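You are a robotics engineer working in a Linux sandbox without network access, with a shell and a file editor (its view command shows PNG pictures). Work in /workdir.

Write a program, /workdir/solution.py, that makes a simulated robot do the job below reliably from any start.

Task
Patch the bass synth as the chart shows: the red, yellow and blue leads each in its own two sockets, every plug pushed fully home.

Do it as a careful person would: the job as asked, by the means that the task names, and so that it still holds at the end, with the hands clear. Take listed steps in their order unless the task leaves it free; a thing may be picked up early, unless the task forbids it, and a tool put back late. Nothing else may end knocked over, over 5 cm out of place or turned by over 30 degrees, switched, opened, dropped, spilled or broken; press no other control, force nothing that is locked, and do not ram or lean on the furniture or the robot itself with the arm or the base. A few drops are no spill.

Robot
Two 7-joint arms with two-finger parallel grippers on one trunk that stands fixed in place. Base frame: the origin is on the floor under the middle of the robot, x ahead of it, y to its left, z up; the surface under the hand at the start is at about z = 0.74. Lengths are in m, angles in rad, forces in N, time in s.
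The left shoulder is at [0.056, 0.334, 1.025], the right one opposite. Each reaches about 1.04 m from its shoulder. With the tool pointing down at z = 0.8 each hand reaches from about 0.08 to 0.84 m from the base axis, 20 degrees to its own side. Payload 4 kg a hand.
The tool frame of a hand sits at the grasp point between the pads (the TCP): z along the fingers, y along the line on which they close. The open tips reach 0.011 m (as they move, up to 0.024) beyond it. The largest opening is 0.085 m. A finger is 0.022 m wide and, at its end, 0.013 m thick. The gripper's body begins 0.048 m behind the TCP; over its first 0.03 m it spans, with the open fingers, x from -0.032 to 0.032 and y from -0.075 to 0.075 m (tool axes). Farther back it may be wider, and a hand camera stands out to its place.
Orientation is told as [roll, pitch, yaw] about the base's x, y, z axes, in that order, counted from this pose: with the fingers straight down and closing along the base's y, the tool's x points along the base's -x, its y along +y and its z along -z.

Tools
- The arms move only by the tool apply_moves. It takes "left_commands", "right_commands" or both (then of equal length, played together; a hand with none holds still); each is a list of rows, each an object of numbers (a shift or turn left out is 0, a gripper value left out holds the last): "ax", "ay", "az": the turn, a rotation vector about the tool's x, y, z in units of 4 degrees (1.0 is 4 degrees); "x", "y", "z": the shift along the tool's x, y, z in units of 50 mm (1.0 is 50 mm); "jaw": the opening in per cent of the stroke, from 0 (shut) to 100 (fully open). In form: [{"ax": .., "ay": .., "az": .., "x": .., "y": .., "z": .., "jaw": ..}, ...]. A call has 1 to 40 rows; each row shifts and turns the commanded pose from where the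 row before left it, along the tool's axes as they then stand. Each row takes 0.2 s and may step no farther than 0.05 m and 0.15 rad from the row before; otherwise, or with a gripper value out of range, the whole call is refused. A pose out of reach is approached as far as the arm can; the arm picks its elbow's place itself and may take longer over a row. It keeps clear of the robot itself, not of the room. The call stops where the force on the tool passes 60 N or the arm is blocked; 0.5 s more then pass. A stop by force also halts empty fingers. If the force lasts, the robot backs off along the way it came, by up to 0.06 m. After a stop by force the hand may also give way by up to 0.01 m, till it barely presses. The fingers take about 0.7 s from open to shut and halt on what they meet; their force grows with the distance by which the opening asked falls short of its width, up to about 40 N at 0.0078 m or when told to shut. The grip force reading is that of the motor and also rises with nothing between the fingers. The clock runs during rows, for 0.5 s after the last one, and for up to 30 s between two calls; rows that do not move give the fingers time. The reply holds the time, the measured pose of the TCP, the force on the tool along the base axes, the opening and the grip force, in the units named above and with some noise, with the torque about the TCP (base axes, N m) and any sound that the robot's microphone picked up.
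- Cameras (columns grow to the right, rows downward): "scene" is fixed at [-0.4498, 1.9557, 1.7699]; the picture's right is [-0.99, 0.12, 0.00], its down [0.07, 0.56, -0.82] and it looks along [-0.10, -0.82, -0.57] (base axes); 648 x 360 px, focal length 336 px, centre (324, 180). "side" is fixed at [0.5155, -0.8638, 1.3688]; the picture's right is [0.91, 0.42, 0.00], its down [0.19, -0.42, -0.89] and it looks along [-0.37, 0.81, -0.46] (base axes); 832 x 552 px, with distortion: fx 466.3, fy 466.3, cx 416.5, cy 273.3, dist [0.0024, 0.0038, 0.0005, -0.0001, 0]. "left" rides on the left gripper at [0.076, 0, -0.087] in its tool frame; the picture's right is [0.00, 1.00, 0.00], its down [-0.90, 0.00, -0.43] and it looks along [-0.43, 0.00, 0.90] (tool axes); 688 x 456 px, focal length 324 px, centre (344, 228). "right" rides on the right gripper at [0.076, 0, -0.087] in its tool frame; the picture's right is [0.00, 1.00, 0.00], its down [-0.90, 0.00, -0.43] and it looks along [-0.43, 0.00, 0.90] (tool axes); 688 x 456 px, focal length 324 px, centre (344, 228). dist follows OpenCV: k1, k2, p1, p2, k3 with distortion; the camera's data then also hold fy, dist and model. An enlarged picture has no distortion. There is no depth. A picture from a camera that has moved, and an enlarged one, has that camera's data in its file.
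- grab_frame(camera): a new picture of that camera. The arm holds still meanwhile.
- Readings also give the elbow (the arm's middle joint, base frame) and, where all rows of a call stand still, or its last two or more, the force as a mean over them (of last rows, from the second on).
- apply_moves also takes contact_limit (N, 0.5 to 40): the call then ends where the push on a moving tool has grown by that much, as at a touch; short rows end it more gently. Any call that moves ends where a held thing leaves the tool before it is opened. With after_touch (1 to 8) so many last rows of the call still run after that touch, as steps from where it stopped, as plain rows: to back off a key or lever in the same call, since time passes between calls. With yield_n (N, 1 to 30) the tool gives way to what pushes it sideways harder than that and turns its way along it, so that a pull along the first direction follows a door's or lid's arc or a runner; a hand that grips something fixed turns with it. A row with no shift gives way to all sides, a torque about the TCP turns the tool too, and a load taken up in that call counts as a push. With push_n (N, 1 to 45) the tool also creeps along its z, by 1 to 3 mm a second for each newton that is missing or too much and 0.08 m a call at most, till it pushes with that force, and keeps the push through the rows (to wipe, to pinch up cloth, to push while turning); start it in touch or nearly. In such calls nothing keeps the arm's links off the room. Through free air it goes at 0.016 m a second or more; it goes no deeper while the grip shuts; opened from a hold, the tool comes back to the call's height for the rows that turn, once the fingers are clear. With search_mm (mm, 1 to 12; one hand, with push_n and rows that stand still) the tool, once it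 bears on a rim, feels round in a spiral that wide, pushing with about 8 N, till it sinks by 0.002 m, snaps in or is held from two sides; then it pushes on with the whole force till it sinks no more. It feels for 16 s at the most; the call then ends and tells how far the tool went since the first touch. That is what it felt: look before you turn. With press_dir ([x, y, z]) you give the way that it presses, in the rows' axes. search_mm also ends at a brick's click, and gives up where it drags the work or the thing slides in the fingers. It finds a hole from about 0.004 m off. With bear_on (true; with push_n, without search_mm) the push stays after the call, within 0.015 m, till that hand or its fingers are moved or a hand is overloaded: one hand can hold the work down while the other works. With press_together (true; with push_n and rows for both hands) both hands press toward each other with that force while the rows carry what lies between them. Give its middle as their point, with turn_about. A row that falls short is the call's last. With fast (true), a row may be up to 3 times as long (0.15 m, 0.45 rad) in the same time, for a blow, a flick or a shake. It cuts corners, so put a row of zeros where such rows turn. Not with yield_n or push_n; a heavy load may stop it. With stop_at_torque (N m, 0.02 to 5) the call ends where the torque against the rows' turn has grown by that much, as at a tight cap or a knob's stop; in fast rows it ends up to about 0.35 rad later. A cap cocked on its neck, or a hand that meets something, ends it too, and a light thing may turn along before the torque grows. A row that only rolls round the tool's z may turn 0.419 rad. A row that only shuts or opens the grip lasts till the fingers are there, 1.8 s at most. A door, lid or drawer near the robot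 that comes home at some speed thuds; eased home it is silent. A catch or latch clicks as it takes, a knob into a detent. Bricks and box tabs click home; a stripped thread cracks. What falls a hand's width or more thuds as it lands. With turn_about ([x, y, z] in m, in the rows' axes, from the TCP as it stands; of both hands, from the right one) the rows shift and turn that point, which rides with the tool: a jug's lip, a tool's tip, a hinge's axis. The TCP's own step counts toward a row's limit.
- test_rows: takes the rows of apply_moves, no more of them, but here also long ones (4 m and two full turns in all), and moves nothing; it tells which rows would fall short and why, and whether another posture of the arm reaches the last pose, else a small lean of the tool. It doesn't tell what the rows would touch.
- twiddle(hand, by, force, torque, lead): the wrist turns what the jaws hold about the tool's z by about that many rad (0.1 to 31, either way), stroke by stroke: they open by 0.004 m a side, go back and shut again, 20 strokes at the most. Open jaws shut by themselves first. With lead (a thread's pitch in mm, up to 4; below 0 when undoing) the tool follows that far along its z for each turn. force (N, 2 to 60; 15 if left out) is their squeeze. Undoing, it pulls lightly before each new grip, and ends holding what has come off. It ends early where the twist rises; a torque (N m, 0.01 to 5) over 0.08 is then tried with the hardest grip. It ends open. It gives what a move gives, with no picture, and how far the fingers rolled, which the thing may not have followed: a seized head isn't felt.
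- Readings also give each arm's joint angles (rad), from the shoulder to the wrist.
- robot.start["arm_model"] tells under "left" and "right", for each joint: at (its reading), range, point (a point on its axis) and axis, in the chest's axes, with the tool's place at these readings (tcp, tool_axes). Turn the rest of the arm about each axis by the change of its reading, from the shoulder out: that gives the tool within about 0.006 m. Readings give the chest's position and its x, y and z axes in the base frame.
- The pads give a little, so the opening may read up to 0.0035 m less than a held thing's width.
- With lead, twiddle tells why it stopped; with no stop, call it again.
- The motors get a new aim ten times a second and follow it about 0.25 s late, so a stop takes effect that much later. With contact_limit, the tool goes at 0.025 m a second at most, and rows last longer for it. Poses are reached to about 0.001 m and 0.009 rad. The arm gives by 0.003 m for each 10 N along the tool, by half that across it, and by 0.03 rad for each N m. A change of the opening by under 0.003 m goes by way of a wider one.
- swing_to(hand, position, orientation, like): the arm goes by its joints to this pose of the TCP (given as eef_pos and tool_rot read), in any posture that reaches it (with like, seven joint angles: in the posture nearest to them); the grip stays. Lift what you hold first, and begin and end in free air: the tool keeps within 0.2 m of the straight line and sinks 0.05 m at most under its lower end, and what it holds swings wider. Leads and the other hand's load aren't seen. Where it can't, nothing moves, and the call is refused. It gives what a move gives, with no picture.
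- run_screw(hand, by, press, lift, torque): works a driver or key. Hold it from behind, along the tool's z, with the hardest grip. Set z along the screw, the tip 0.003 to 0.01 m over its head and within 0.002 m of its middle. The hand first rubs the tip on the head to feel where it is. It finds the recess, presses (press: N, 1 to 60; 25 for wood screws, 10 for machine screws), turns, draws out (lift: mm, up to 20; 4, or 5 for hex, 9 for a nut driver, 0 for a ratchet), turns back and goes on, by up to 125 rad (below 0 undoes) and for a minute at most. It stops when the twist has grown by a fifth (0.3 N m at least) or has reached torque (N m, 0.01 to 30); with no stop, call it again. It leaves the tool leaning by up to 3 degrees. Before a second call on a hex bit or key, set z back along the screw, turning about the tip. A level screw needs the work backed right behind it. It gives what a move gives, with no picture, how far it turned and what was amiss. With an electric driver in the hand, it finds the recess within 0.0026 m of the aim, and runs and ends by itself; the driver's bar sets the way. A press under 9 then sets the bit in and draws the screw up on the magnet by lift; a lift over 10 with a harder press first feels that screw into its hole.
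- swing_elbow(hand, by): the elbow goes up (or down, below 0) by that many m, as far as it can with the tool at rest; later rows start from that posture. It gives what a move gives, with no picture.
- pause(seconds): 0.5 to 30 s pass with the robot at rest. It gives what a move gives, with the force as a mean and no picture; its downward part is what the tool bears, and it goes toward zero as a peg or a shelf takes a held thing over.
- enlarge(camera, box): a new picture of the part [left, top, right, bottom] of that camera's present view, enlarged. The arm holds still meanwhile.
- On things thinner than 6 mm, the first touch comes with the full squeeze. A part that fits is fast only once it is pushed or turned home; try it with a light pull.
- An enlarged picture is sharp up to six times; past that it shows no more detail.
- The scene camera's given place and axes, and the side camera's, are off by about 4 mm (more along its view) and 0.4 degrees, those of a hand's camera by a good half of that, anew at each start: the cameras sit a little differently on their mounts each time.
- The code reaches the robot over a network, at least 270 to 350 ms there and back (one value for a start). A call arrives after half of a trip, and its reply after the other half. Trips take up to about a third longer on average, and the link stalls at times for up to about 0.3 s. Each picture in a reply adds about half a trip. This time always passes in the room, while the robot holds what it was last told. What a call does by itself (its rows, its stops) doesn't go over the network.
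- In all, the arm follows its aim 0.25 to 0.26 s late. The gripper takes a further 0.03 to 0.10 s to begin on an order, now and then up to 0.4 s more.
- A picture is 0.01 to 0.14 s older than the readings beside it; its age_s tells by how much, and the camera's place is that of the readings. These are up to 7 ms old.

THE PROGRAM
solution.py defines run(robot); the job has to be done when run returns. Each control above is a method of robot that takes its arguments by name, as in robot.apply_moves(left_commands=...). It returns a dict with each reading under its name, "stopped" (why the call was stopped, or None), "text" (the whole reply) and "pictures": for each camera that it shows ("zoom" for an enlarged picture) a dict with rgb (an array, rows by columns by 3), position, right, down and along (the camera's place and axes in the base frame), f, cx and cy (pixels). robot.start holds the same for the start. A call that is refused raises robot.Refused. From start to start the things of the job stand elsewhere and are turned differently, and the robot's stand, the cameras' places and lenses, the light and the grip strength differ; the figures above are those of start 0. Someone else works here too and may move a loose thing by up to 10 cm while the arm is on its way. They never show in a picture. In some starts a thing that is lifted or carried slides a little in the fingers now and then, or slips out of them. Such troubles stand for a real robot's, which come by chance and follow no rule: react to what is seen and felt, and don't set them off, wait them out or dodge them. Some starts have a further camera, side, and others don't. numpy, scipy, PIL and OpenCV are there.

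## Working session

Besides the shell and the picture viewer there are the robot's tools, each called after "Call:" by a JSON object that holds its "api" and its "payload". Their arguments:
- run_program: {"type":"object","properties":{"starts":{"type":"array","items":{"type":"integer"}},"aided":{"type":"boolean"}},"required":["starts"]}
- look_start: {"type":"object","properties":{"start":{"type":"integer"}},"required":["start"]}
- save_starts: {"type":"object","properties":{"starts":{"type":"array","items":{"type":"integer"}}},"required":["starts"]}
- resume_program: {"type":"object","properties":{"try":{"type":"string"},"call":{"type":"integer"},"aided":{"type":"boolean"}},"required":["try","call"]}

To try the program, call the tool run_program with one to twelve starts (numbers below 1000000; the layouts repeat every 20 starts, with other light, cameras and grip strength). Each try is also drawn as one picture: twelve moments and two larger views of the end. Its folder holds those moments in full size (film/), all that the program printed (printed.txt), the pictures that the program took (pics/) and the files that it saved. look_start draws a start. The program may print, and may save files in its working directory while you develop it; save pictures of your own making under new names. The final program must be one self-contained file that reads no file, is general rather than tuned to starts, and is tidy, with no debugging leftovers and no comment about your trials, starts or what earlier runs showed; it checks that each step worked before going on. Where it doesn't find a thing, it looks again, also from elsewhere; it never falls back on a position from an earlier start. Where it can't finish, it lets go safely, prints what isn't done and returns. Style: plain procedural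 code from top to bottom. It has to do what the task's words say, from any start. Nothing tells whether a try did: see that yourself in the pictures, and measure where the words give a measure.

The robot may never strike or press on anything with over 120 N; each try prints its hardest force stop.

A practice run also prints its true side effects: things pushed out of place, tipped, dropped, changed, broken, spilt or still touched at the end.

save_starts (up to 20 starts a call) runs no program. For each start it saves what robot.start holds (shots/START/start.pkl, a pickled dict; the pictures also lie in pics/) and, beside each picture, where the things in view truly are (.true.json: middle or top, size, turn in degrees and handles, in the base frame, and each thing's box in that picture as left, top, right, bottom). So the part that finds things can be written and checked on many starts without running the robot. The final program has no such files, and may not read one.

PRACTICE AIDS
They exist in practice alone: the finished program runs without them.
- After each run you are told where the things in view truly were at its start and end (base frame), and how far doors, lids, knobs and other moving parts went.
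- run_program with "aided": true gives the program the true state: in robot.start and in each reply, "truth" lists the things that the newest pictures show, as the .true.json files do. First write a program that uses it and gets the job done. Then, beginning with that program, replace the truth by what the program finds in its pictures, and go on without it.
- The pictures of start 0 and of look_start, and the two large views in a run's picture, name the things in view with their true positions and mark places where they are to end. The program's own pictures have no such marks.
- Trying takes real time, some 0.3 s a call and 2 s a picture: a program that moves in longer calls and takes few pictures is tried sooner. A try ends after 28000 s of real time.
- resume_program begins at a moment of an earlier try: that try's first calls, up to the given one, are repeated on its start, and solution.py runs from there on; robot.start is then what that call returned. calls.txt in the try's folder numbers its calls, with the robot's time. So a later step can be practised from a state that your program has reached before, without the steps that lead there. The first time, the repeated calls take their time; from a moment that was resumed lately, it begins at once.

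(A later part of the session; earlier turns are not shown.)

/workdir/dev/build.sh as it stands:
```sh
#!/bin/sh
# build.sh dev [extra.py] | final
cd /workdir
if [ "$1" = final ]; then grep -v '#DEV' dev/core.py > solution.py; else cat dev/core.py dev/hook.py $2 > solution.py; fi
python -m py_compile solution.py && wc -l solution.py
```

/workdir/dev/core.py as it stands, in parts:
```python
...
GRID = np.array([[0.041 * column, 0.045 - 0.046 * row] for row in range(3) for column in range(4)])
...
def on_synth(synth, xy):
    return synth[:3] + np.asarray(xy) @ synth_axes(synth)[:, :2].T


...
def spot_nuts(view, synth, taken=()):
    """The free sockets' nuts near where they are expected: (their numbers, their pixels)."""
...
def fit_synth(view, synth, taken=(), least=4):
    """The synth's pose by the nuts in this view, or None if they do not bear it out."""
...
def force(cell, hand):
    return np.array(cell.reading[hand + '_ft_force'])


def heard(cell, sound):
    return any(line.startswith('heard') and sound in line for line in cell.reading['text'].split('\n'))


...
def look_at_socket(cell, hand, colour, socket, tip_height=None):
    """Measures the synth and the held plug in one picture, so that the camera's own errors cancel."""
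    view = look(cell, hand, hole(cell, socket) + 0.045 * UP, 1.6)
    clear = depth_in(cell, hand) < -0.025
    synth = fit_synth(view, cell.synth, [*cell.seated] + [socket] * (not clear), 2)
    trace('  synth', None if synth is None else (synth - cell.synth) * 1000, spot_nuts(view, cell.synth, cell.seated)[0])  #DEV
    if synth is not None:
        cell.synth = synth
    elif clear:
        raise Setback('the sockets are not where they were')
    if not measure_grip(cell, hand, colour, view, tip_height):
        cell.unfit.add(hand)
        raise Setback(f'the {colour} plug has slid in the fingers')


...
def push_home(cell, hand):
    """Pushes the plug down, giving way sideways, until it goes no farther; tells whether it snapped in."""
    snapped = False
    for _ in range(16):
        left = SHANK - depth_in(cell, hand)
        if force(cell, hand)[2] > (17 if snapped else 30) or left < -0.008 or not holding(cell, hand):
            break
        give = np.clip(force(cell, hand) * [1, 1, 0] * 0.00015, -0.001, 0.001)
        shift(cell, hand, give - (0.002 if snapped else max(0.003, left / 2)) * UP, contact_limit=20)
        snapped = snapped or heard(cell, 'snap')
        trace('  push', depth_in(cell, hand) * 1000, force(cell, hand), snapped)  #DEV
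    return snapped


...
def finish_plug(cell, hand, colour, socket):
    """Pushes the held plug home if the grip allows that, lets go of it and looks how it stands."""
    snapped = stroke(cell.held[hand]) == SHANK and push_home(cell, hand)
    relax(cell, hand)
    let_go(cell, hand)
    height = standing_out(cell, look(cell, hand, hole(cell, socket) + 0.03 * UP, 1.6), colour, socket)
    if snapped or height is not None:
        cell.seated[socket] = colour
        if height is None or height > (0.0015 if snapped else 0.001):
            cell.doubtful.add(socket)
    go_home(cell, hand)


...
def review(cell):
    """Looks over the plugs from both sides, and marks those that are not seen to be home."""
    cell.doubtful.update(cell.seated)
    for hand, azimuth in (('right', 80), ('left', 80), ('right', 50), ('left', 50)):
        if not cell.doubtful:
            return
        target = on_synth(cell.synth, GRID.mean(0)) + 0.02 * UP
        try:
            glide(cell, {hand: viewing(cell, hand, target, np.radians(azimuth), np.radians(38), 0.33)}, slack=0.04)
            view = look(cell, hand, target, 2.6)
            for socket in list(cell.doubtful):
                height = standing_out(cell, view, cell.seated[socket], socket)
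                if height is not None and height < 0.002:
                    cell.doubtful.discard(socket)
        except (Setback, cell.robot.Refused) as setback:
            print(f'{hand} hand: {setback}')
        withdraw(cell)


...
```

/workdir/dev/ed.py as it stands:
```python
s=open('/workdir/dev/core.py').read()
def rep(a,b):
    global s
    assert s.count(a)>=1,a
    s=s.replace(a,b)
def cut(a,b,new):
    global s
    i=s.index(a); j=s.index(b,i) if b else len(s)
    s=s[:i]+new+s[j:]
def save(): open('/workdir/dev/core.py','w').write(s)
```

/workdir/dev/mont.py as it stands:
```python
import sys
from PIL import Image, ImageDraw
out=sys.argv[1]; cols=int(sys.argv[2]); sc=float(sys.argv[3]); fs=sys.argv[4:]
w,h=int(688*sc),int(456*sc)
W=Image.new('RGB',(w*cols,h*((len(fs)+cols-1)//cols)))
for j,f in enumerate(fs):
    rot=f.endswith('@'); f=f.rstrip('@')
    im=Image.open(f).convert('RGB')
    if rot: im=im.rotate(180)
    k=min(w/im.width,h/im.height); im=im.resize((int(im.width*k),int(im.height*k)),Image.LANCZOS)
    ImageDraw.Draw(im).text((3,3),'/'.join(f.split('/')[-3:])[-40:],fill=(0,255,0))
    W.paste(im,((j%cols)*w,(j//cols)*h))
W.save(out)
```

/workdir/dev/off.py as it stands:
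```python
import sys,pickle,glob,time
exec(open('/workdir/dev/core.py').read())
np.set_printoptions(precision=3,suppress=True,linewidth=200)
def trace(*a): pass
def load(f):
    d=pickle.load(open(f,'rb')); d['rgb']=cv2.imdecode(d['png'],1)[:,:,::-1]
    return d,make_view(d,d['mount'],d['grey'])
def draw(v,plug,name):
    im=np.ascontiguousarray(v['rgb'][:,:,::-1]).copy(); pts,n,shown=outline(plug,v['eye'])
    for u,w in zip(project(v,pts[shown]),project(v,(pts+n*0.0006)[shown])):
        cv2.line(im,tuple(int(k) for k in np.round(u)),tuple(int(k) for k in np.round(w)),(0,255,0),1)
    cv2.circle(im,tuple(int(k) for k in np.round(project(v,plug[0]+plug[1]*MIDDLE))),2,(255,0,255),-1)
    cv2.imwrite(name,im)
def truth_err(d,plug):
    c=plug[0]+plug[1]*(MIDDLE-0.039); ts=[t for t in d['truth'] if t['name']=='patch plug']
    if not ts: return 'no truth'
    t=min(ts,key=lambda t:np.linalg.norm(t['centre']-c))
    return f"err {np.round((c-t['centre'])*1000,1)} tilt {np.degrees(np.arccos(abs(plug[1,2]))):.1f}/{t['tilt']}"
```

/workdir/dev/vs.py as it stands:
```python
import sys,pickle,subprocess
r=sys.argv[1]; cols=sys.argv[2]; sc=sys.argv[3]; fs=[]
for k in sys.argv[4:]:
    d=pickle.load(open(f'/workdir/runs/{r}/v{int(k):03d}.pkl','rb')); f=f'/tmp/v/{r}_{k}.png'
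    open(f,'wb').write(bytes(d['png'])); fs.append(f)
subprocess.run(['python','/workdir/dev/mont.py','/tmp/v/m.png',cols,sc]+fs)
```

View /tmp/v/m.png

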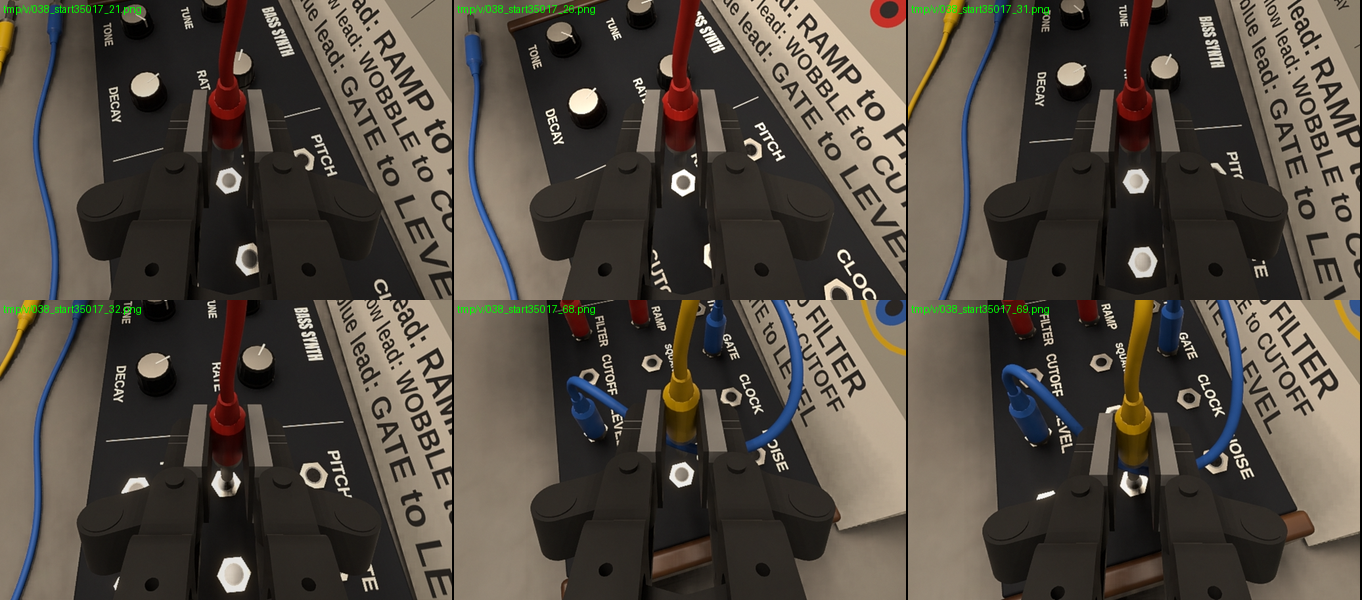

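```bash
cd /workdir; python - <<'EOF'
exec(open('dev/ed.py').read())
rep("""    synth = fit_synth(view, cell.synth, [*cell.seated] + [socket] * (not clear), 2)
""", """    others_hidden = spot_nuts(view, cell.synth, cell.seated)[0] == [socket]
    synth = fit_synth(view, cell.synth, [*cell.seated] + [socket] * (not clear), 1 if others_hidden else 2)
""")
save()
EOF
python - <<'EOF'
exec(open('/workdir/dev/off.py').read())
for r in ('038_start35017','038_start30017'):
    for k in (21,26,31):
        d,v=load(f'/workdir/runs/{r}/v{k:03d}.pkl')
        s=fit_synth(v,d['synth'],[],1); print(r,k,spot_nuts(v,d['synth'])[0],(on_synth(s,GRID[4])-on_synth(d['synth'],GRID[4]))*1000,(s-d['synth'])[3])
EOF
cat dev/moved.py; grep -n -E 'FIT|probe|push|== step|STOP' runs/038_start33019/log.txt | cut -c1-190 | sed -n '28,75p'
```

```text
038_start35017 21 [4] [ 0.743 -1.305  0.   ] 0.0
038_start35017 26 [4] [ 0.536 -1.178  0.   ] 0.0
038_start35017 31 [4, 5] [ 0.617 -1.074  0.209] 0.0008525282706629148
038_start30017 21 [4] [-1.392 -0.214 -0.   ] 0.0
038_start30017 26 [4] [-1.19   0.068  0.   ] 0.0
038_start30017 31 [4, 5] [-1.273 -0.053  0.155] -0.003530628973543768
import sys,pickle,glob,numpy as np
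for r in sys.argv[1:]:
    seen={}; out=[]
    for f in sorted(glob.glob(r+'/v*.pkl')):
        d=pickle.load(open(f,'rb'))
        for t in d['truth']:
            c=np.array(t['centre']); n=t['name']
            if n in('patch plug','diffuser block') or 'knob' in n or (n=='patch lead' and c[2]>0.75): continue
            L=seen.setdefault(n,[])
            if all(np.linalg.norm(c-p)>0.008 for p in L):
                if len(L)>=(3 if n=='patch lead' else 1): out.append(f"{f[-8:-4]} {d['caller']} held{len(d['held'])} {n} {c[:2]}")
                L.append(c)
    print(r,*out[:6],sep='\n   ')
175:  push 27.923 [0.4, 3.0, 9.0] False
176:~298.1 #140 shift<push_home<finish_plug L [0.6472, -0.1032, 0.8317] F[0.2, 2.3, 8.5] o0.0132 q[-0.2, 1.4, -1.2, 1.5, 1.0, 0.2, 0.5] e1.09  heard: snap
177:  push 31.323 [0.2, 2.3, 8.5] True
178:~299.5 #141 shift<push_home<finish_plug L [0.6472, -0.103, 0.8316] F[-0.4, 2.5, 11.2] o0.0132 q[-0.2, 1.4, -1.2, 1.5, 1.0, 0.2, 0.5] e1.09 
179:  push 31.358 [-0.4, 2.5, 11.2] True
180:~300.8 #142 shift<push_home<finish_plug L [0.6472, -0.103, 0.8315] F[-1.7, 2.0, 14.4] o0.0132 q[-0.2, 1.4, -1.2, 1.5, 1.0, 0.2, 0.5] e1.09 
181:  push 31.425 [-1.7, 2.0, 14.4] True
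182:~302.1 #143 shift<push_home<finish_plug L [0.6472, -0.1029, 0.8315] F[-2.5, 2.8, 17.4] o0.0132 q[-0.2, 1.4, -1.2, 1.5, 1.0, 0.2, 0.5] e1.09 
183:  push 31.408 [-2.5, 2.8, 17.4] True
193: FIT seated GATE 0.999 [[0.652, -0.1194, 0.8202], [0.0021, 0.0023, -1.0]] d [-0.1, 0.0, -0.3] deg 0.179
196:== step #154 t=326 blue held (right) unfit () seated (1) doubtful ()
203: FIT grip 0.979 [[0.5603, -0.1602, 0.8849], [-0.0063, 0.003, -1.0]] d [0.4, 0.6, -0.4] deg 0.246 theta 57.516 slid 0.641 g 20.657 y 0.635
207: FIT grip 0.974 [[0.5615, -0.1619, 0.8583], [0.0011, -0.0059, -1.0]] d [-0.4, -0.2, -0.1] deg 0.166 theta 57.607 slid 0.308 g 20.294 y 0.351
212:  probe depth 12.695 [-0.5, -0.4, 3.2]
213:~344.1 #164 shift<push_home<finish_plug R [0.5561, -0.1784, 0.8416] F[-1.7, 0.5, 6.3] o0.0129 q[-1.0, 1.6, -1.5, 1.9, 1.1, 0.7, 0.7] e1.00 
214:  push 19.577 [-1.7, 0.5, 6.3] False
215:~345.7 #165 shift<push_home<finish_plug R [0.5559, -0.1784, 0.8378] F[-2.0, -0.1, 9.2] o0.0129 q[-1.0, 1.6, -1.5, 1.9, 1.1, 0.7, 0.7] e1.00 
216:  push 23.306 [-2.0, -0.1, 9.2] False
217:~347.1 #166 shift<push_home<finish_plug R [0.5562, -0.1782, 0.8354] F[-1.4, -1.2, 9.5] o0.0129 q[-1.0, 1.7, -1.5, 1.9, 1.1, 0.7, 0.7] e1.00 
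218:  push 25.741 [-1.4, -1.2, 9.5] False
219:~348.4 #167 shift<push_home<finish_plug R [0.5559, -0.1784, 0.8319] F[-1.4, 0.0, 9.4] o0.0129 q[-1.0, 1.7, -1.5, 1.9, 1.1, 0.7, 0.7] e0.99 
220:  push 29.241 [-1.4, 0.0, 9.4] False
221:~349.7 #168 shift<push_home<finish_plug R [0.5557, -0.1784, 0.8301] F[-1.3, -0.4, 12.4] o0.0129 q[-1.0, 1.7, -1.5, 1.9, 1.1, 0.7, 0.7] e0.99  heard: snap
222:  push 30.986 [-1.3, -0.4, 12.4] True
223:~351.1 #169 shift<push_home<finish_plug R [0.5557, -0.1784, 0.83] F[-0.5, -1.5, 14.7] o0.0129 q[-1.0, 1.7, -1.5, 1.9, 1.1, 0.7, 0.7] e0.99 
224:  push 31.085 [-0.5, -1.5, 14.7] True
225:~352.4 #170 shift<push_home<finish_plug R [0.5556, -0.1785, 0.83] F[-2.5, -1.5, 18.3] o0.0129 q[-1.0, 1.7, -1.5, 1.9, 1.1, 0.7, 0.7] e0.99 
226:  push 31.012 [-2.5, -1.5, 18.3] True
234: FIT seated LEVEL 1.000 [[0.5611, -0.1619, 0.82], [0.0007, -0.0026, -1.0]] d [0.0, 0.0, -0.6] deg 0.156
237:== step #179 t=373 yellow held () unfit () seated (1, 10) doubtful ()
247: FIT sight 1.000 [[0.4311, -0.1201, 0.7468], [0.0797, -0.9966, -0.0215]] d [-0.1, 2.3, 0.4] deg 7.130
252: FIT last look 1.000 [[0.4313, -0.1205, 0.7463], [0.081, -0.9967, 0.0048]] d [0.2, -0.3, -0.6] deg 1.506
255:~398.4 #194 shift<close_on<take R [0.4306, -0.1085, 0.7661] F[-0.3, -0.8, 0.0] o0.0237 q[0.4, 1.1, -0.7, 1.6, 0.9, 1.4, 0.2] e1.24 STOP stopped in row 7 (right hand): the force on the to
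259:== step #196 t=401 yellow held (right) unfit () seated (1, 10) doubtful ()
268: FIT sight 1.000 [[0.4329, -0.0305, 0.9087], [-0.0555, -0.0064, -0.9984]] d [5.5, 8.3, -1.4] deg 3.204
273: FIT last look 0.970 [[0.433, -0.0304, 0.9089], [-0.0563, 0.0025, -0.9984]] d [0.1, 0.0, 0.2] deg 0.509
279:== step #213 t=446 yellow held (right, left) unfit () seated (1, 10) doubtful ()
282: FIT grip 0.947 [[0.4283, -0.086, 0.9415], [0.0076, -0.0728, -0.9973]] d [0.7, -0.1, 1.3] deg 2.213 theta 60.897 slid 1.120 g 23.016 y 0.677
284: FIT grip 0.958 [[0.4285, 0.09, 0.9407], [-0.0062, 0.014, -0.9999]] d [0.2, -0.4, -0.5] deg 0.045 theta 57.814 slid -0.806 g 18.849 y -0.204
294: FIT grip 0.979 [[0.5601, -0.1204, 0.8838], [-0.0103, 0.0037, -0.9999]] d [0.0, -0.4, -1.2] deg 0.358 theta 58.059 slid -1.798 g 19.301 y -0.155
298: FIT grip 0.971 [[0.5608, -0.1207, 0.8594], [-0.0026, 0.0042, -1.0]] d [-0.2, -0.1, -0.1] deg 0.151 theta 58.200 slid -1.882 g 19.357 y 0.078
303:  probe depth 12.223 [0.2, -1.2, 2.6]
304:~479.8 #228 shift<push_home<finish_plug L [0.5559, -0.1045, 0.8433] F[-2.2, 0.5, 5.6] o0.0129 q[-0.1, 1.2, -0.9, 1.8, 0.9, -0.1, 0.3] e1.20 
305:  push 19.623 [-2.2, 0.5, 5.6] False
306:~481.3 #229 shift<push_home<finish_plug L [0.5559, -0.1043, 0.8419] F[-2.4, 1.7, 10.7] o0.0129 q[-0.1, 1.2, -0.9, 1.8, 0.9, -0.1, 0.3] e1.20 
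307:  push 20.990 [-2.4, 1.7, 10.7] False
308:~482.8 #230 shift<push_home<finish_plug L [0.5558, -0.1045, 0.8366] F[-1.2, 1.8, 10.4] o0.0129 q[-0.1, 1.2, -0.9, 1.8, 0.9, -0.2, 0.3] e1.19 
309:  push 26.240 [-1.2, 1.8, 10.4] False
```

```bash
cd /workdir; grep -n -E 'FIT|probe|  push|== step|STOP' runs/038_start33019/log.txt | cut -c1-190 | awk -F: '$1>310 && $1<385'; python dev/moved.py runs/029_start* runs/028_start* | head -50
```

```text
311:  push 27.073 [-1.5, 1.1, 13.2] False
313:  push 27.755 [-1.7, 2.7, 15.9] False
315:  push 28.086 [-2.1, 2.7, 19.9] False
317:  push 28.698 [-2.0, 2.0, 22.8] False
319:  push 31.763 [-1.3, 0.5, 21.6] True
329: FIT seated CUTOFF 0.947 [[0.5603, -0.1199, 0.8224], [-0.0013, 0.0046, -1.0]] d [0.0, 0.0, 1.7] deg 0.276
332:== step #246 t=513 yellow held (right) unfit () seated (1, 10, 9) doubtful (9)
339: FIT seated CUTOFF 0.710 [[0.5601, -0.1198, 0.8226], [-0.0001, 0.0054, -1.0]] d [0.0, 0.0, 1.7] deg 0.312
343: FIT last look 0.735 [[0.5598, -0.1196, 0.823], [-0.0024, 0.013, -0.9999]] d [-0.3, 0.2, 0.4] deg 0.757
346:~550.6 #257 shift<close_on<push_again L [0.5555, -0.1011, 0.8349] F[-0.9, 2.7, 0.7] o0.0237 q[-0.1, 1.1, -0.9, 1.8, 1.1, -0.1, 0.1] e1.21 STOP stopped in row 5 (left hand): the force on 
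351:  push 27.186 [-0.8, 2.5, 6.5] False
353:  push 28.208 [-1.4, 2.1, 9.4] False
355:  push 28.309 [-2.1, 3.3, 13.0] False
357:  push 28.405 [-2.3, 3.6, 17.9] False
359:  push 28.361 [-2.3, 2.7, 21.0] False
361:  push 28.377 [-3.3, 3.7, 24.5] False
363:  push 28.626 [-2.1, 3.2, 27.7] False
365:  push 29.819 [-2.7, 2.7, 29.7] False
367:  push 32.917 [-1.1, 3.0, 28.6] False
369:  push 36.073 [-1.4, 2.8, 28.5] False
371:  push 37.849 [-0.3, 1.5, 30.0] False
373:  push 39.207 [-1.6, 1.7, 30.6] False
383: FIT seated CUTOFF 0.765 [[0.56, -0.1199, 0.8206], [-0.0021, -0.0016, -1.0]] d [0.0, 0.0, -0.3] deg 0.154
runs/029_start40
   v014 easiest_plug held0 patch lead [0.368 0.034]
   v065 easiest_plug held0 patch lead [ 0.334 -0.019]
runs/029_start41
   v055 easiest_plug held0 patch lead [0.351 0.018]
runs/029_start43
   v014 <genexpr> held0 patch lead [0.459 0.117]
   v058 easiest_plug held0 patch lead [ 0.349 -0.019]
runs/029_start44
   v035 easiest_plug held0 patch lead [ 0.309 -0.019]
runs/029_start47
runs/029_start48
   v035 easiest_plug held0 patch lead [ 0.343 -0.021]
runs/029_start50
   v014 easiest_plug held0 patch lead [ 0.453 -0.02 ]
   v014 easiest_plug held0 patch lead [0.433 0.021]
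   v051 easiest_plug held0 patch lead [0.452 0.021]
runs/029_start54
   v045 sight_plug held1 patch lead [ 0.428 -0.037]
runs/028_start40
   v044 easiest_plug held0 patch lead [ 0.277 -0.043]
runs/028_start41
   v166 easiest_plug held0 patch lead [ 0.292 -0.004]
runs/028_start44
runs/028_start45
   v017 easiest_plug held0 patch lead [0.42  0.024]
runs/028_start46
   v017 easiest_plug held0 patch lead [0.39  0.025]
runs/028_start48
   v176 easiest_plug held0 patch lead [ 0.337 -0.02 ]
runs/028_start49
runs/028_start50
   v172 review held0 patch lead [0.449 0.006]
runs/028_start51
   v014 <genexpr> held0 patch lead [0.408 0.043]
   v038 close_on held1 patch lead [0.466 0.026]
```

```bash
cd /workdir; python - <<'EOF'
import glob,re,numpy as np
fin=[];rev=[];snapF=[]
for f in glob.glob('runs/0[23]*_start*/log.txt'):
    caller=None; prev=None
    for l in open(f):
        m=re.match(r'\[v\d+ \w+ (\S+)\]',l)
        if m: caller=m.group(1)
        m=re.match(r' FIT seated \w+ (\S+) .* d \[\S+ \S+ (\S+)\]',l)
        if m and float(m.group(1))>0.55:
            (fin if caller=='finish_plug' else rev if caller=='review' else []).append((float(m.group(2)),f[5:20]))
        m=re.match(r'  push (\S+) \[\S+ \S+ (\S+)\] (\w+)',l)
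        if m:
            if m.group(3)=='True' and prev!='True': snapF.append(float(m.group(2)))
            prev=m.group(3)
        if l.startswith('  probe'): prev=None
for n,a in (('finish',fin),('review',rev)):
    h=np.array([x for x,_ in a]); print(n,len(h),np.percentile(h,[0,1,5,50,95,99,100]),sorted(a)[-14:])
print(np.percentile(snapF,[0,5,50,90,95,99,100]),len(snapF))
EOF
```

```text
finish 316 [-1.1 -0.8 -0.6 -0.1  0.6  4.8 17.5] [(0.7, '028_start51/log'), (0.7, '038_start32014/'), (0.8, '027_start239/lo'), (0.9, '028_start48/log'), (1.1, '038_start30017/'), (1.7, '038_start33019/'), (3.5, '027_start219/lo'), (4.4, '027_start219/lo'), (4.7, '026_start119/lo'), (4.8, '027_start219/lo'), (4.8, '038_start30017/'), (15.1, '028_start51/log'), (16.7, '028_start51/log'), (17.5, '023_start99/log')]
review 351 [-1.2 -0.8 -0.5  0.   0.6  0.8  1. ] [(0.6, '029_start40/log'), (0.6, '029_start43/log'), (0.6, '038_start30017/'), (0.6, '038_start33002/'), (0.7, '026_start99/log'), (0.7, '027_start239/lo'), (0.7, '027_start41/log'), (0.7, '028_start46/log'), (0.7, '029_start43/log'), (0.8, '023_start99/log'), (0.8, '028_start40/log'), (0.9, '026_start39/log'), (0.9, '029_start43/log'), (1.0, '026_start39/log')]
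[ 7.7   8.3   9.5  11.64 12.47 22.07 28.4 ] 307
```

```bash
cd /workdir; grep -n -E 'FIT seated|probe|  push|== step|STOP|finish_plug\]' runs/038_start30017/log.txt | cut -c1-150 | awk -F: '$1>380' | head -60
```

```text
392:~601.0 #275 shift<close_on<take R [0.3409, -0.2411, 0.7664] F[-0.2, -0.4, 0.2] o0.0235 q[0.2, 0.9, -0.8, 2.1, 1.0, 1.2, -0.2] e1.28 STOP stopped i
396:== step #277 t=604 yellow held (right) unfit () seated (4, 8, 1, 10) doubtful ()
416:== step #294 t=649 yellow held (right, left) unfit () seated (4, 8, 1, 10) doubtful ()
441:  probe depth 12.073 [-0.5, -0.2, 5.0]
443:  push 19.054 [-1.0, -0.7, 7.5] False
445:  push 22.576 [-1.5, -1.1, 10.1] False
447:  push 26.576 [-0.7, 0.1, 11.5] False
449:  push 26.997 [0.0, -1.9, 14.6] False
451:  push 28.074 [-2.6, -0.3, 20.1] False
453:  push 30.834 [-1.6, 1.0, 21.1] False
455:  push 33.634 [-0.2, -0.1, 21.8] False
457:  push 35.593 [-0.9, 1.5, 23.3] False
459:  push 37.252 [-2.3, 0.4, 26.1] False
461:  push 37.890 [-0.2, 1.9, 30.8] False
468:[v070 right finish_plug]
469: FIT seated WOBBLE 0.999 [[0.5296, -0.2423, 0.8252], [0.0027, 0.0014, -1.0]] d [0.0, 0.0, 4.8] deg 0.174
473:== step #329 t=722 yellow held (left) unfit () seated (4, 8, 1, 10, 7) doubtful (7)
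480: FIT seated WOBBLE 0.993 [[0.5293, -0.2425, 0.826], [0.0041, 0.0005, -1.0]] d [0.0, 0.0, 5.3] deg 0.237
491:  push 24.169 [-0.2, 1.2, 4.9] False
493:  push 23.890 [-4.0, -0.6, 12.1] False
495:  push 24.010 [-2.3, -0.7, 16.3] False
497:  push 24.593 [-1.8, 0.2, 20.2] False
499:  push 25.942 [-2.2, -0.7, 24.8] False
501:  push 28.840 [-0.3, -0.3, 23.5] True
510:[v073 right finish_plug]
511: FIT seated WOBBLE 0.863 [[0.5291, -0.2425, 0.8221], [-0.0022, -0.0018, -1.0]] d [0.1, 0.0, 1.1] deg 0.165
514:== step #358 t=783 yellow held (left) unfit () seated (4, 8, 1, 10, 7) doubtful ()
533:  probe depth 12.167 [-1.7, 1.2, 2.8]
535:  push 19.635 [-0.8, 1.6, 7.5] False
537:  push 20.870 [-2.6, 3.2, 11.3] False
539:  push 27.631 [0.1, 1.4, 7.8] False
541:  push 30.531 [-0.6, 1.5, 8.4] True
543:  push 31.031 [-1.8, -0.2, 10.7] True
545:  push 31.114 [-2.0, 1.1, 13.3] True
547:  push 31.146 [-2.4, 0.2, 16.8] True
549:  push 31.111 [-1.4, 1.7, 19.5] True
558:[v076 left finish_plug]
559: FIT seated CUTOFF 1.000 [[0.485, -0.1602, 0.8198], [0.001, -0.005, -1.0]] d [0.0, 0.1, -0.3] deg 0.293
564: FIT seated GATE 0.419 [[0.5759, -0.1609, 0.8206], [-0.0036, -0.0009, -1.0]] d [0.0, 0.0, -0.1] deg 0.212
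565: FIT seated RAMP 1.000 [[0.5303, -0.1196, 0.8205], [-0.0066, -0.005, -1.0]] d [0.1, 0.0, -0.1] deg 0.473
566: FIT seated WOBBLE 0.870 [[0.5295, -0.2426, 0.8211], [0.0006, 0.0025, -1.0]] d [0.2, 0.0, 0.4] deg 0.149
567: FIT seated FILTER 0.730 [[0.4841, -0.1193, 0.8212], [0.0016, -0.0045, -1.0]] d [-0.1, 0.0, 0.6] deg 0.271
568: FIT seated CUTOFF 0.739 [[0.484, -0.1602, 0.8211], [-0.0039, -0.0019, -1.0]] d [0.0, 0.0, 0.5] deg 0.250
569: FIT seated LEVEL 0.725 [[0.4838, -0.2012, 0.8203], [-0.0029, 0.0039, -1.0]] d [0.1, 0.0, -0.3] deg 0.277
574: FIT seated GATE 1.000 [[0.5768, -0.1602, 0.8205], [0.0012, 0.0032, -1.0]] d [-0.1, 0.0, 0.1] deg 0.198
```

```bash
cd /workdir; python dev/vs.py 038_start30017 3 0.66 69 70 71 72 73 77; grep -n -E '\[v0(6[6-9]|7[0-9])' runs/038_start30017/log.txt | tr '\n' ' '
```

```text
418:[v066 right measure_grip] 420:[v067 left measure_grip] 429:[v068 right look_at_socket] 433:[v069 right look_at_socket] 468:[v070 right finish_plug] 479:[v071 right visit] 483:[v072 right close_on] 510:[v073 right finish_plug] 520:[v074 left look_at_socket] 524:[v075 left look_at_socket] 558:[v076 left finish_plug] 563:[v077 right review] 573:[v078 left review] 
```

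View /tmp/v/m.png

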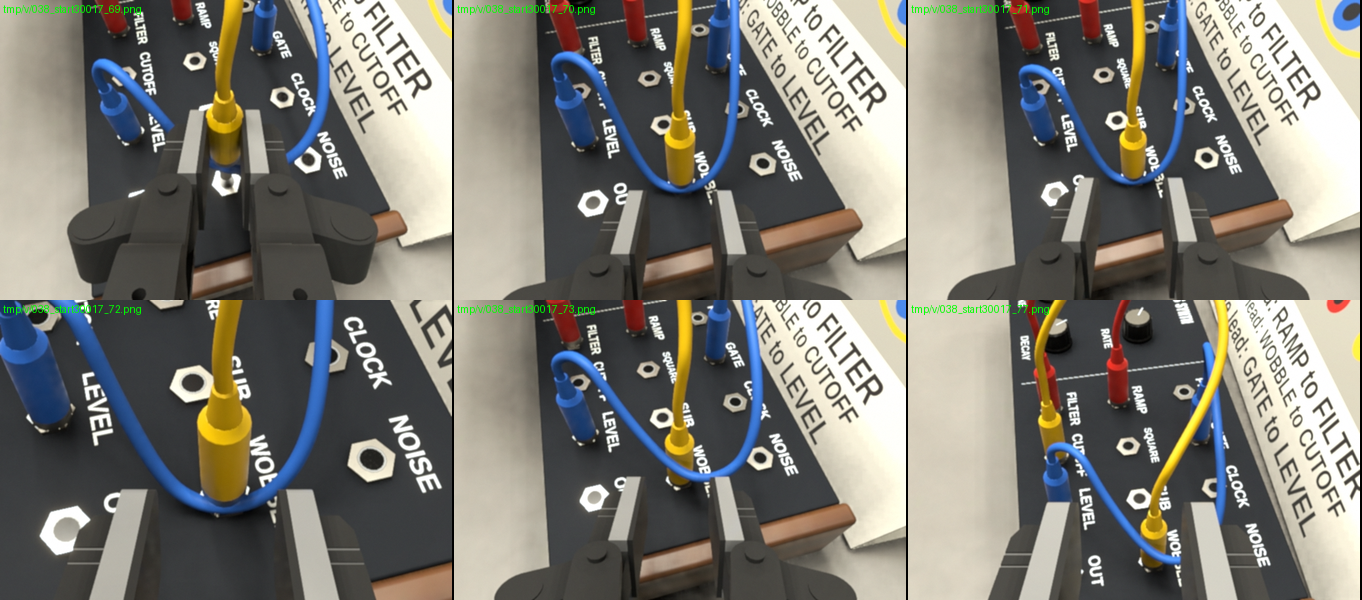

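```bash
cd /workdir; for r in 027_start219 026_start119; do echo $r; cat runs/$r/printed.txt; grep -n -E 'FIT seated|  push|== step' runs/$r/log.txt | cut -c1-130 | awk '/FIT seated/{print $1,$3,$4,$5,$(NF-2)} /== step/{print} /push/{printf "%s/%s%s ", $3,$6,substr($7,1,1)}' | cut -c1-260 | tail -32; done
```

```text
027_start219
All three leads are patched.
111:== step #93 t=198 blue held (right) unfit () seated () doubtful ()
141:== step #118 t=236 blue held (right, left) unfit () seated () doubtful ()
18.819/5.2]F 20.463/10.1]F 26.563/8.8]F 28.981/9.2]F 31.087/11.3]T 31.187/13.8]T 31.191/14.1]T 31.232/19.1]T 193: seated GATE 1.000 [0.5,
197:== step #154 t=301 blue held (right) unfit () seated (1) doubtful ()
19.591/7.4]F 23.445/9.8]F 26.513/9.6]F 29.671/8.7]T 30.866/12.0]T 30.949/16.6]T 30.950/21.7]T 235: seated LEVEL 1.000 err
238:== step #179 t=346 yellow held () unfit () seated (1, 10) doubtful ()
260:== step #196 t=378 yellow held (right) unfit () seated (1, 10) doubtful ()
280:== step #213 t=423 yellow held (right, left) unfit () seated (1, 10) doubtful ()
19.508/6.5]F 21.777/13.4]F 25.261/10.4]F 27.161/11.9]F 27.627/14.9]F 28.373/18.8]F 28.722/21.8]F 29.154/25.3]F 31.902/24.1]T 333: seated CUTOFF 0.996 err
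336:== step #248 t=491 yellow held (right) unfit () seated (1, 10, 9) doubtful (9)
343: seated CUTOFF 0.993 err
25.326/7.0]F 25.260/10.2]F 25.642/14.3]F 26.225/19.3]F 26.385/21.0]F 26.730/24.9]F 29.740/24.0]F 29.766/29.0]F 29.771/31.9]F 380: seated CUTOFF 0.995 err
383:== step #280 t=564 yellow held (right) unfit () seated (1, 10, 9) doubtful (9)
390: seated CUTOFF 0.993 err
25.834/6.3]F 25.818/10.4]F 25.833/14.7]F 25.946/18.7]F 26.157/21.6]F 26.185/24.8]F 26.493/28.7]F 27.042/32.3]F 425: seated CUTOFF 0.996 err
428:== step #311 t=634 yellow held (right) unfit () seated (1, 10, 9) doubtful (9)
435: seated CUTOFF 0.995 err
26.519/5.2]F 26.544/8.8]F 29.173/9.9]F 29.199/13.5]F 29.222/15.5]F 29.459/20.5]F 29.425/23.5]F 29.443/27.8]F 29.496/30.0]F 29.593/35.8]F 474: seated CUTOFF 0.999 err
477:== step #344 t=708 yellow held (right) unfit () seated (1, 10, 9) doubtful ()
18.896/7.7]F 22.831/8.4]F 27.053/9.4]F 29.888/8.9]T 30.289/11.2]T 30.246/14.7]T 30.339/18.4]T 519: seated WOBBLE 0.998 TRUE
523:== step #374 t=760 red held () unfit () seated (1, 10, 9, 7) doubtful ()
545:== step #391 t=787 red held (right) unfit () seated (1, 10, 9, 7) doubtful ()
565:== step #408 t=832 red held (right, left) unfit () seated (1, 10, 9, 7) doubtful ()
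17.973/6.5]F 19.807/11.1]F 27.307/9.2]F 29.707/10.8]T 29.774/12.9]T 29.723/16.1]T 29.790/18.9]T 615: seated RAMP 1.000 err
618:== step #442 t=898 red held (right) unfit () seated (1, 10, 9, 7, 4) doubtful ()
18.790/7.2]F 22.942/9.3]F 26.322/9.2]F 29.316/10.9]T 30.583/10.7]T 30.572/15.0]T 30.607/18.7]T 659: seated FILTER 1.000 err
665: seated GATE 1.000 err
666: seated RAMP 0.897 err
667: seated WOBBLE 0.988 err
668: seated FILTER 0.675 [0.0,
669: seated CUTOFF 0.662 err
670: seated LEVEL 0.830 err
026_start119
All three leads are patched.
29:== step #22 t=68 blue held () unfit () seated () doubtful ()
51:== step #39 t=100 blue held (left) unfit () seated () doubtful ()
102:== step #87 t=187 blue held (left, right) unfit () seated () doubtful ()
112:== step #94 t=202 blue held (right) unfit () seated () doubtful ()
142:== step #119 t=240 blue held (right, left) unfit () seated () doubtful ()
19.350/6.8]F 20.619/10.0]F 26.303/8.3]F 30.103/8.2]T 30.803/8.9]T 30.903/10.9]T 30.871/14.0]T 30.854/16.2]T 30.905/18.9]T 192: seated GATE 1.000 [0.2,
196:== step #152 t=302 blue held (right) unfit () seated (1) doubtful ()
19.868/4.7]F 21.921/11.9]F 27.321/8.8]F 29.905/10.2]F 32.004/10.5]T 32.104/13.5]T 32.056/17.0]T 32.124/20.2]T 238: seated LEVEL 1.000 err
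241:== step #180 t=350 yellow held () unfit () seated (1, 10) doubtful ()
263:== step #197 t=379 yellow held (right) unfit () seated (1, 10) doubtful ()
283:== step #214 t=423 yellow held (right, left) unfit () seated (1, 10) doubtful ()
18.783/6.8]F 20.374/11.6]F 25.874/10.9]F 26.742/14.2]F 27.110/16.5]F 27.329/20.3]F 27.780/23.7]F 28.379/27.2]F 30.879/28.4]T 335: seated CUTOFF 1.000 err
338:== step #248 t=489 yellow held (right) unfit () seated (1, 10, 9) doubtful (9)
345: seated CUTOFF 0.999 err
25.405/5.4]F 25.390/9.4]F 25.357/13.4]F 25.623/17.2]F 26.072/19.7]F 29.250/17.5]F 29.214/23.1]F 29.225/26.5]F 29.295/30.3]F 382: seated CUTOFF 1.000 err
385:== step #280 t=561 yellow held (right) unfit () seated (1, 10, 9) doubtful ()
18.957/7.7]F 23.712/8.7]F 26.622/9.0]F 29.243/9.1]T 30.444/10.8]T 30.498/14.0]T 30.506/17.9]T 423: seated WOBBLE 0.996 err
427:== step #306 t=608 red held () unfit () seated (1, 10, 9, 7) doubtful ()
449:== step #323 t=636 red held (right) unfit () seated (1, 10, 9, 7) doubtful ()
469:== step #340 t=680 red held (right, left) unfit () seated (1, 10, 9, 7) doubtful ()
18.813/5.2]F 20.543/11.5]F 26.851/8.3]F 29.386/8.8]T 30.752/9.8]T 30.780/13.2]T 30.780/14.1]T 30.823/17.0]T 30.785/19.0]T 523: seated RAMP 1.000 err
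526:== step #376 t=749 red held (right) unfit () seated (1, 10, 9, 7, 4) doubtful ()
18.115/8.2]F 23.709/9.3]F 26.309/9.2]F 29.409/9.4]T 29.526/14.6]T 29.562/15.1]T 29.555/19.9]T 566: seated FILTER 1.000 err
572: seated GATE 1.000 [0.6,
573: seated RAMP 0.874 err
574: seated WOBBLE 0.989 err
575: seated FILTER 0.695 err
576: seated CUTOFF 0.667 err
577: seated LEVEL 0.790 err
```

```bash
cd /workdir; python - <<'EOF'
import glob,pickle,numpy as np,re
for r in sorted(glob.glob('runs/0[123]*_start*')):
    n=int(r.split('start')[1]); 
    if n%20 not in (17,15,19): continue
    fs=sorted(glob.glob(r+'/v*.pkl'))
    if len(fs)<50: continue
    d=pickle.load(open(fs[-1],'rb'))
    print(r,n%20,[np.round(t['centre'],3).tolist() for t in d['truth'] if t['name']=='patch lead'],[l.split()[2:] for l in open(r+'/log.txt') if l.startswith('way in')][::1][-8:] if n%20==17 else '')
EOF
ls runs/038_start35017 runs/038_start35017/film | tr '\n' ' ' | sed -E 's/[vfs][0-9]{3}\.(pkl|jpg) //g'
```

```text
runs/014_start19 19 [[0.571, -0.092, 0.905], [0.6, -0.126, 0.869], [0.596, -0.111, 0.875]] 
runs/015_start17 17 [[0.517, -0.103, 0.904], [0.526, -0.19, 0.902], [0.31, 0.082, 0.819]] [['right', 'RAMP', '75.000'], ['right', 'RAMP', '75.000'], ['left', 'FILTER', '30.000'], ['right', 'WOBBLE', '75.000'], ['right', 'WOBBLE', '75.000'], ['left', 'CUTOFF', '0.000']]
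runs/016_start15 15 [[0.494, -0.056, 0.907], [0.497, -0.131, 0.906], [0.507, -0.078, 0.899]] 
runs/016_start17 17 [[0.515, -0.126, 0.91], [0.526, -0.189, 0.901], [0.528, -0.216, 0.85]] [['right', 'LEVEL', '75.000'], ['left', 'GATE', '110.000'], ['left', 'GATE', '110.000'], ['left', 'GATE', '110.000'], ['right', 'LEVEL', '75.000'], ['right', 'WOBBLE', '75.000'], ['right', 'WOBBLE', '75.000'], ['left', 'CUTOFF', '0.000']]
runs/017_start17 17 [[0.509, -0.132, 0.908], [0.522, -0.205, 0.906], [0.533, -0.163, 0.905]] [['right', 'RAMP', '75.000'], ['left', 'FILTER', '40.000'], ['left', 'GATE', '110.000'], ['left', 'GATE', '110.000'], ['right', 'LEVEL', '75.000'], ['right', 'WOBBLE', '75.000'], ['right', 'WOBBLE', '75.000'], ['left', 'CUTOFF', '15.000']]
runs/023_start39 19 [[0.587, -0.072, 0.91], [0.594, -0.158, 0.906], [0.625, -0.153, 0.888]] 
runs/023_start59 19 [[0.597, -0.072, 0.909], [0.594, -0.137, 0.906], [0.604, -0.118, 0.845]] 
runs/023_start79 19 [[0.582, -0.068, 0.909], [0.585, -0.135, 0.907], [0.602, -0.122, 0.898]] 
runs/023_start99 19 [[0.592, -0.07, 0.91], [0.588, -0.146, 0.908], [0.623, -0.146, 0.9]] 
runs/026_start119 19 [[0.591, -0.082, 0.91], [0.596, -0.152, 0.906], [0.601, -0.122, 0.846]] 
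runs/026_start139 19 [[0.585, -0.089, 0.909], [0.592, -0.153, 0.906], [0.6, -0.13, 0.846]] 
runs/026_start159 19 [[0.585, -0.086, 0.909], [0.587, -0.164, 0.907], [0.385, -0.127, 0.756]] 
runs/026_start179 19 [[0.582, -0.088, 0.909], [0.588, -0.153, 0.906], [0.599, -0.141, 0.846]] 
runs/026_start39 19 [[0.59, -0.09, 0.909], [0.597, -0.155, 0.906], [0.613, -0.128, 0.855]] 
runs/026_start59 19 [[0.587, -0.087, 0.909], [0.591, -0.152, 0.906], [0.604, -0.136, 0.845]] 
runs/026_start79 19 [[0.59, -0.089, 0.909], [0.597, -0.154, 0.906], [0.615, -0.129, 0.851]] 
runs/026_start99 19 [[0.584, -0.093, 0.907], [0.591, -0.152, 0.906], [0.609, -0.143, 0.845]] 
runs/027_start159 19 [[0.584, -0.086, 0.909], [0.589, -0.152, 0.906], [0.599, -0.132, 0.844]] 
runs/027_start199 19 [[0.58, -0.087, 0.909], [0.587, -0.154, 0.906], [0.598, -0.134, 0.847]] 
runs/027_start219 19 [[0.58, -0.095, 0.907], [0.59, -0.153, 0.906], [0.595, -0.122, 0.845]] 
runs/027_start239 19 [[0.581, -0.093, 0.908], [0.588, -0.154, 0.906], [0.598, -0.126, 0.843]] 
runs/027_start259 19 [[0.585, -0.097, 0.908], [0.6, -0.154, 0.904], [0.612, -0.125, 0.859]] 
runs/027_start279 19 [[0.578, -0.09, 0.909], [0.587, -0.155, 0.906], [0.59, -0.124, 0.849]] 
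runs/027_start99 19 [[0.587, -0.087, 0.909], [0.59, -0.15, 0.906], [0.6, -0.133, 0.844]] 
runs/038_start30017 17 [] [['left', 'FILTER', '40.000'], ['left', 'GATE', '110.000'], ['left', 'GATE', '110.000'], ['right', 'LEVEL', '75.000'], ['right', 'WOBBLE', '75.000'], ['right', 'WOBBLE', '75.000'], ['right', 'WOBBLE', '75.000'], ['left', 'CUTOFF', '5.000']]
runs/038_start33015 15 [] 
runs/038_start33019 19 [] 
runs/038_start35015 15 [] 
runs/038_start35017 17 [] [['right', 'RAMP', '85.000'], ['left', 'FILTER', '35.000'], ['left', 'GATE', '105.000'], ['left', 'GATE', '105.000'], ['right', 'LEVEL', '75.000'], ['right', 'WOBBLE', '75.000'], ['right', 'WOBBLE', '75.000'], ['left', 'CUTOFF', '5.000']]
runs/038_start35017: calls.txt film film.png log.txt pics printed.txt solution.py  runs/038_start35017/film: 00_0s.png 01_33s.png 02_77s.png 03_111s.png 04_140s.png 05_177s.png 06_239s.png 07_300s.png 08_390s.png 09_488s.png 10_643s.png 11_796s.png 
```

```bash
cd /workdir; python - <<'EOF'
exec(open('dev/ed.py').read())
rep("""    snapped = False
    for _ in range(16):""", """    snapped, enough = False, 30
    for _ in range(16):""")
rep("force(cell, hand)[2] > (17 if snapped else 30) or", "force(cell, hand)[2] > enough or")
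rep("""        snapped = snapped or heard(cell, 'snap')
""", """        if not snapped and heard(cell, 'snap'):
            snapped, enough = True, np.clip(force(cell, hand)[2] + 6, 17, 30)
""")
rep("height > (0.0015 if snapped else 0.001)", "height > (0.0012 if snapped else 0.001)")
rep("if height is not None and height < 0.002:", "if height is not None and height < 0.0015:")
save()
EOF
cp dev/core.py dev/core_v9.py; sh dev/build.sh final; cp solution.py dev/final_v4.py; diff dev/final_v2.py solution.py; grep -n -i -E 'trace|truth|DEV|open\(|pickle' solution.py; python -m pyflakes solution.py 2>&1 | head
```

```text
1382 solution.py
169c169
<     model = np.clip((0.0069 - hexagon(x, y)) / 0.0008 + 0.5, 0, 1).astype(np.float32)
---
>     model = np.clip((0.0067 - hexagon(x, y)) / 0.0012 + 0.5, 0, 1).astype(np.float32)
177a178
>         patch = cv2.GaussianBlur(patch, (0, 0), 1.2)
180c181
<         if top > 0.86 and 0 < min(i, j) and max(i, j) < 2 * reach:
---
>         if top > 0.87 and 0 < min(i, j) and max(i, j) < 2 * reach:
744,748c745,748
< def calibrate(cell, hand):
<     """Finds how a hand's camera sits on its mount, from three views of the sockets."""
<     sights = []
<     for azimuth, tilt in ((88, 32), (70, -8), (35, 12)):
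<         target = on_synth(cell.synth, GRID.mean(0))
---
> def socket_sights(cell, hand):
>     """Takes a hand to one place after another over the sockets, and gives (picture, nuts, synth) where it sees them."""
>     target = on_synth(cell.synth, GRID.mean(0))
>     for azimuth, tilt in ((88, 32), (70, -8), (35, 12), (60, 24), (90, 8), (45, -2)):
750c750,753
<         glide(cell, {hand: (position - 0.03 * axes[:, 0], axes)}, slack=0.04)
---
>         try:
>             glide(cell, {hand: (position - 0.03 * axes[:, 0], axes)}, slack=0.04)
>         except Setback:
>             continue
754,756c757,765
<         if synth is None:
<             raise Setback('the sockets are not in view')
<         sights.append((view['picture'], spot_nuts(view, synth)))
---
>         if synth is not None:
>             yield view['picture'], spot_nuts(view, synth), synth
> 
> 
> def calibrate(cell, hand):
>     """Finds how a hand's camera sits on its mount, from three views of the sockets."""
>     sights = list(itertools.islice(socket_sights(cell, hand), 3))
>     if len(sights) < 3:
>         raise Setback('the sockets are not in view')
759c768
<         seen = [nut_errors(make_view(picture, v[:6]), v[6:], nuts) / 0.15 for picture, nuts in sights]
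---
>         seen = [nut_errors(make_view(picture, v[:6]), v[6:], nuts) / 0.15 for picture, nuts, _ in sights]
762c771
<     fit = least_squares(errors, np.append(np.zeros(6), synth), loss='soft_l1', x_scale=0.001)
---
>     fit = least_squares(errors, np.append(np.zeros(6), sights[-1][2]), loss='soft_l1', x_scale=0.001)
1046c1055,1056
<     synth = fit_synth(view, cell.synth, [*cell.seated] + [socket] * (not clear), 2)
---
>     others_hidden = spot_nuts(view, cell.synth, cell.seated)[0] == [socket]
>     synth = fit_synth(view, cell.synth, [*cell.seated] + [socket] * (not clear), 1 if others_hidden else 2)
1087c1097
<     snapped = False
---
>     snapped, enough = False, 30
1090c1100
<         if force(cell, hand)[2] > (17 if snapped else 30) or left < -0.008 or not holding(cell, hand):
---
>         if force(cell, hand)[2] > enough or left < -0.008 or not holding(cell, hand):
1094c1104,1105
<         snapped = snapped or heard(cell, 'snap')
---
>         if not snapped and heard(cell, 'snap'):
>             snapped, enough = True, np.clip(force(cell, hand)[2] + 6, 17, 30)
1117c1128
<         if height is None or height > (0.0015 if snapped else 0.001):
---
>         if height is None or height > (0.0012 if snapped else 0.001):
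1319c1330
<                 if height is not None and height < 0.002:
---
>                 if height is not None and height < 0.0015:
1331a1343
>         cell.grey[hand] = table_grey(look(cell, hand))
1352c1364
<         cell.mount[hand], cell.grey[hand] = np.zeros(6), table_grey(view)
---
>         cell.mount[hand], cell.grey[hand] = np.zeros(6), np.ones(3)
python3.13: No module named pyflakes
```

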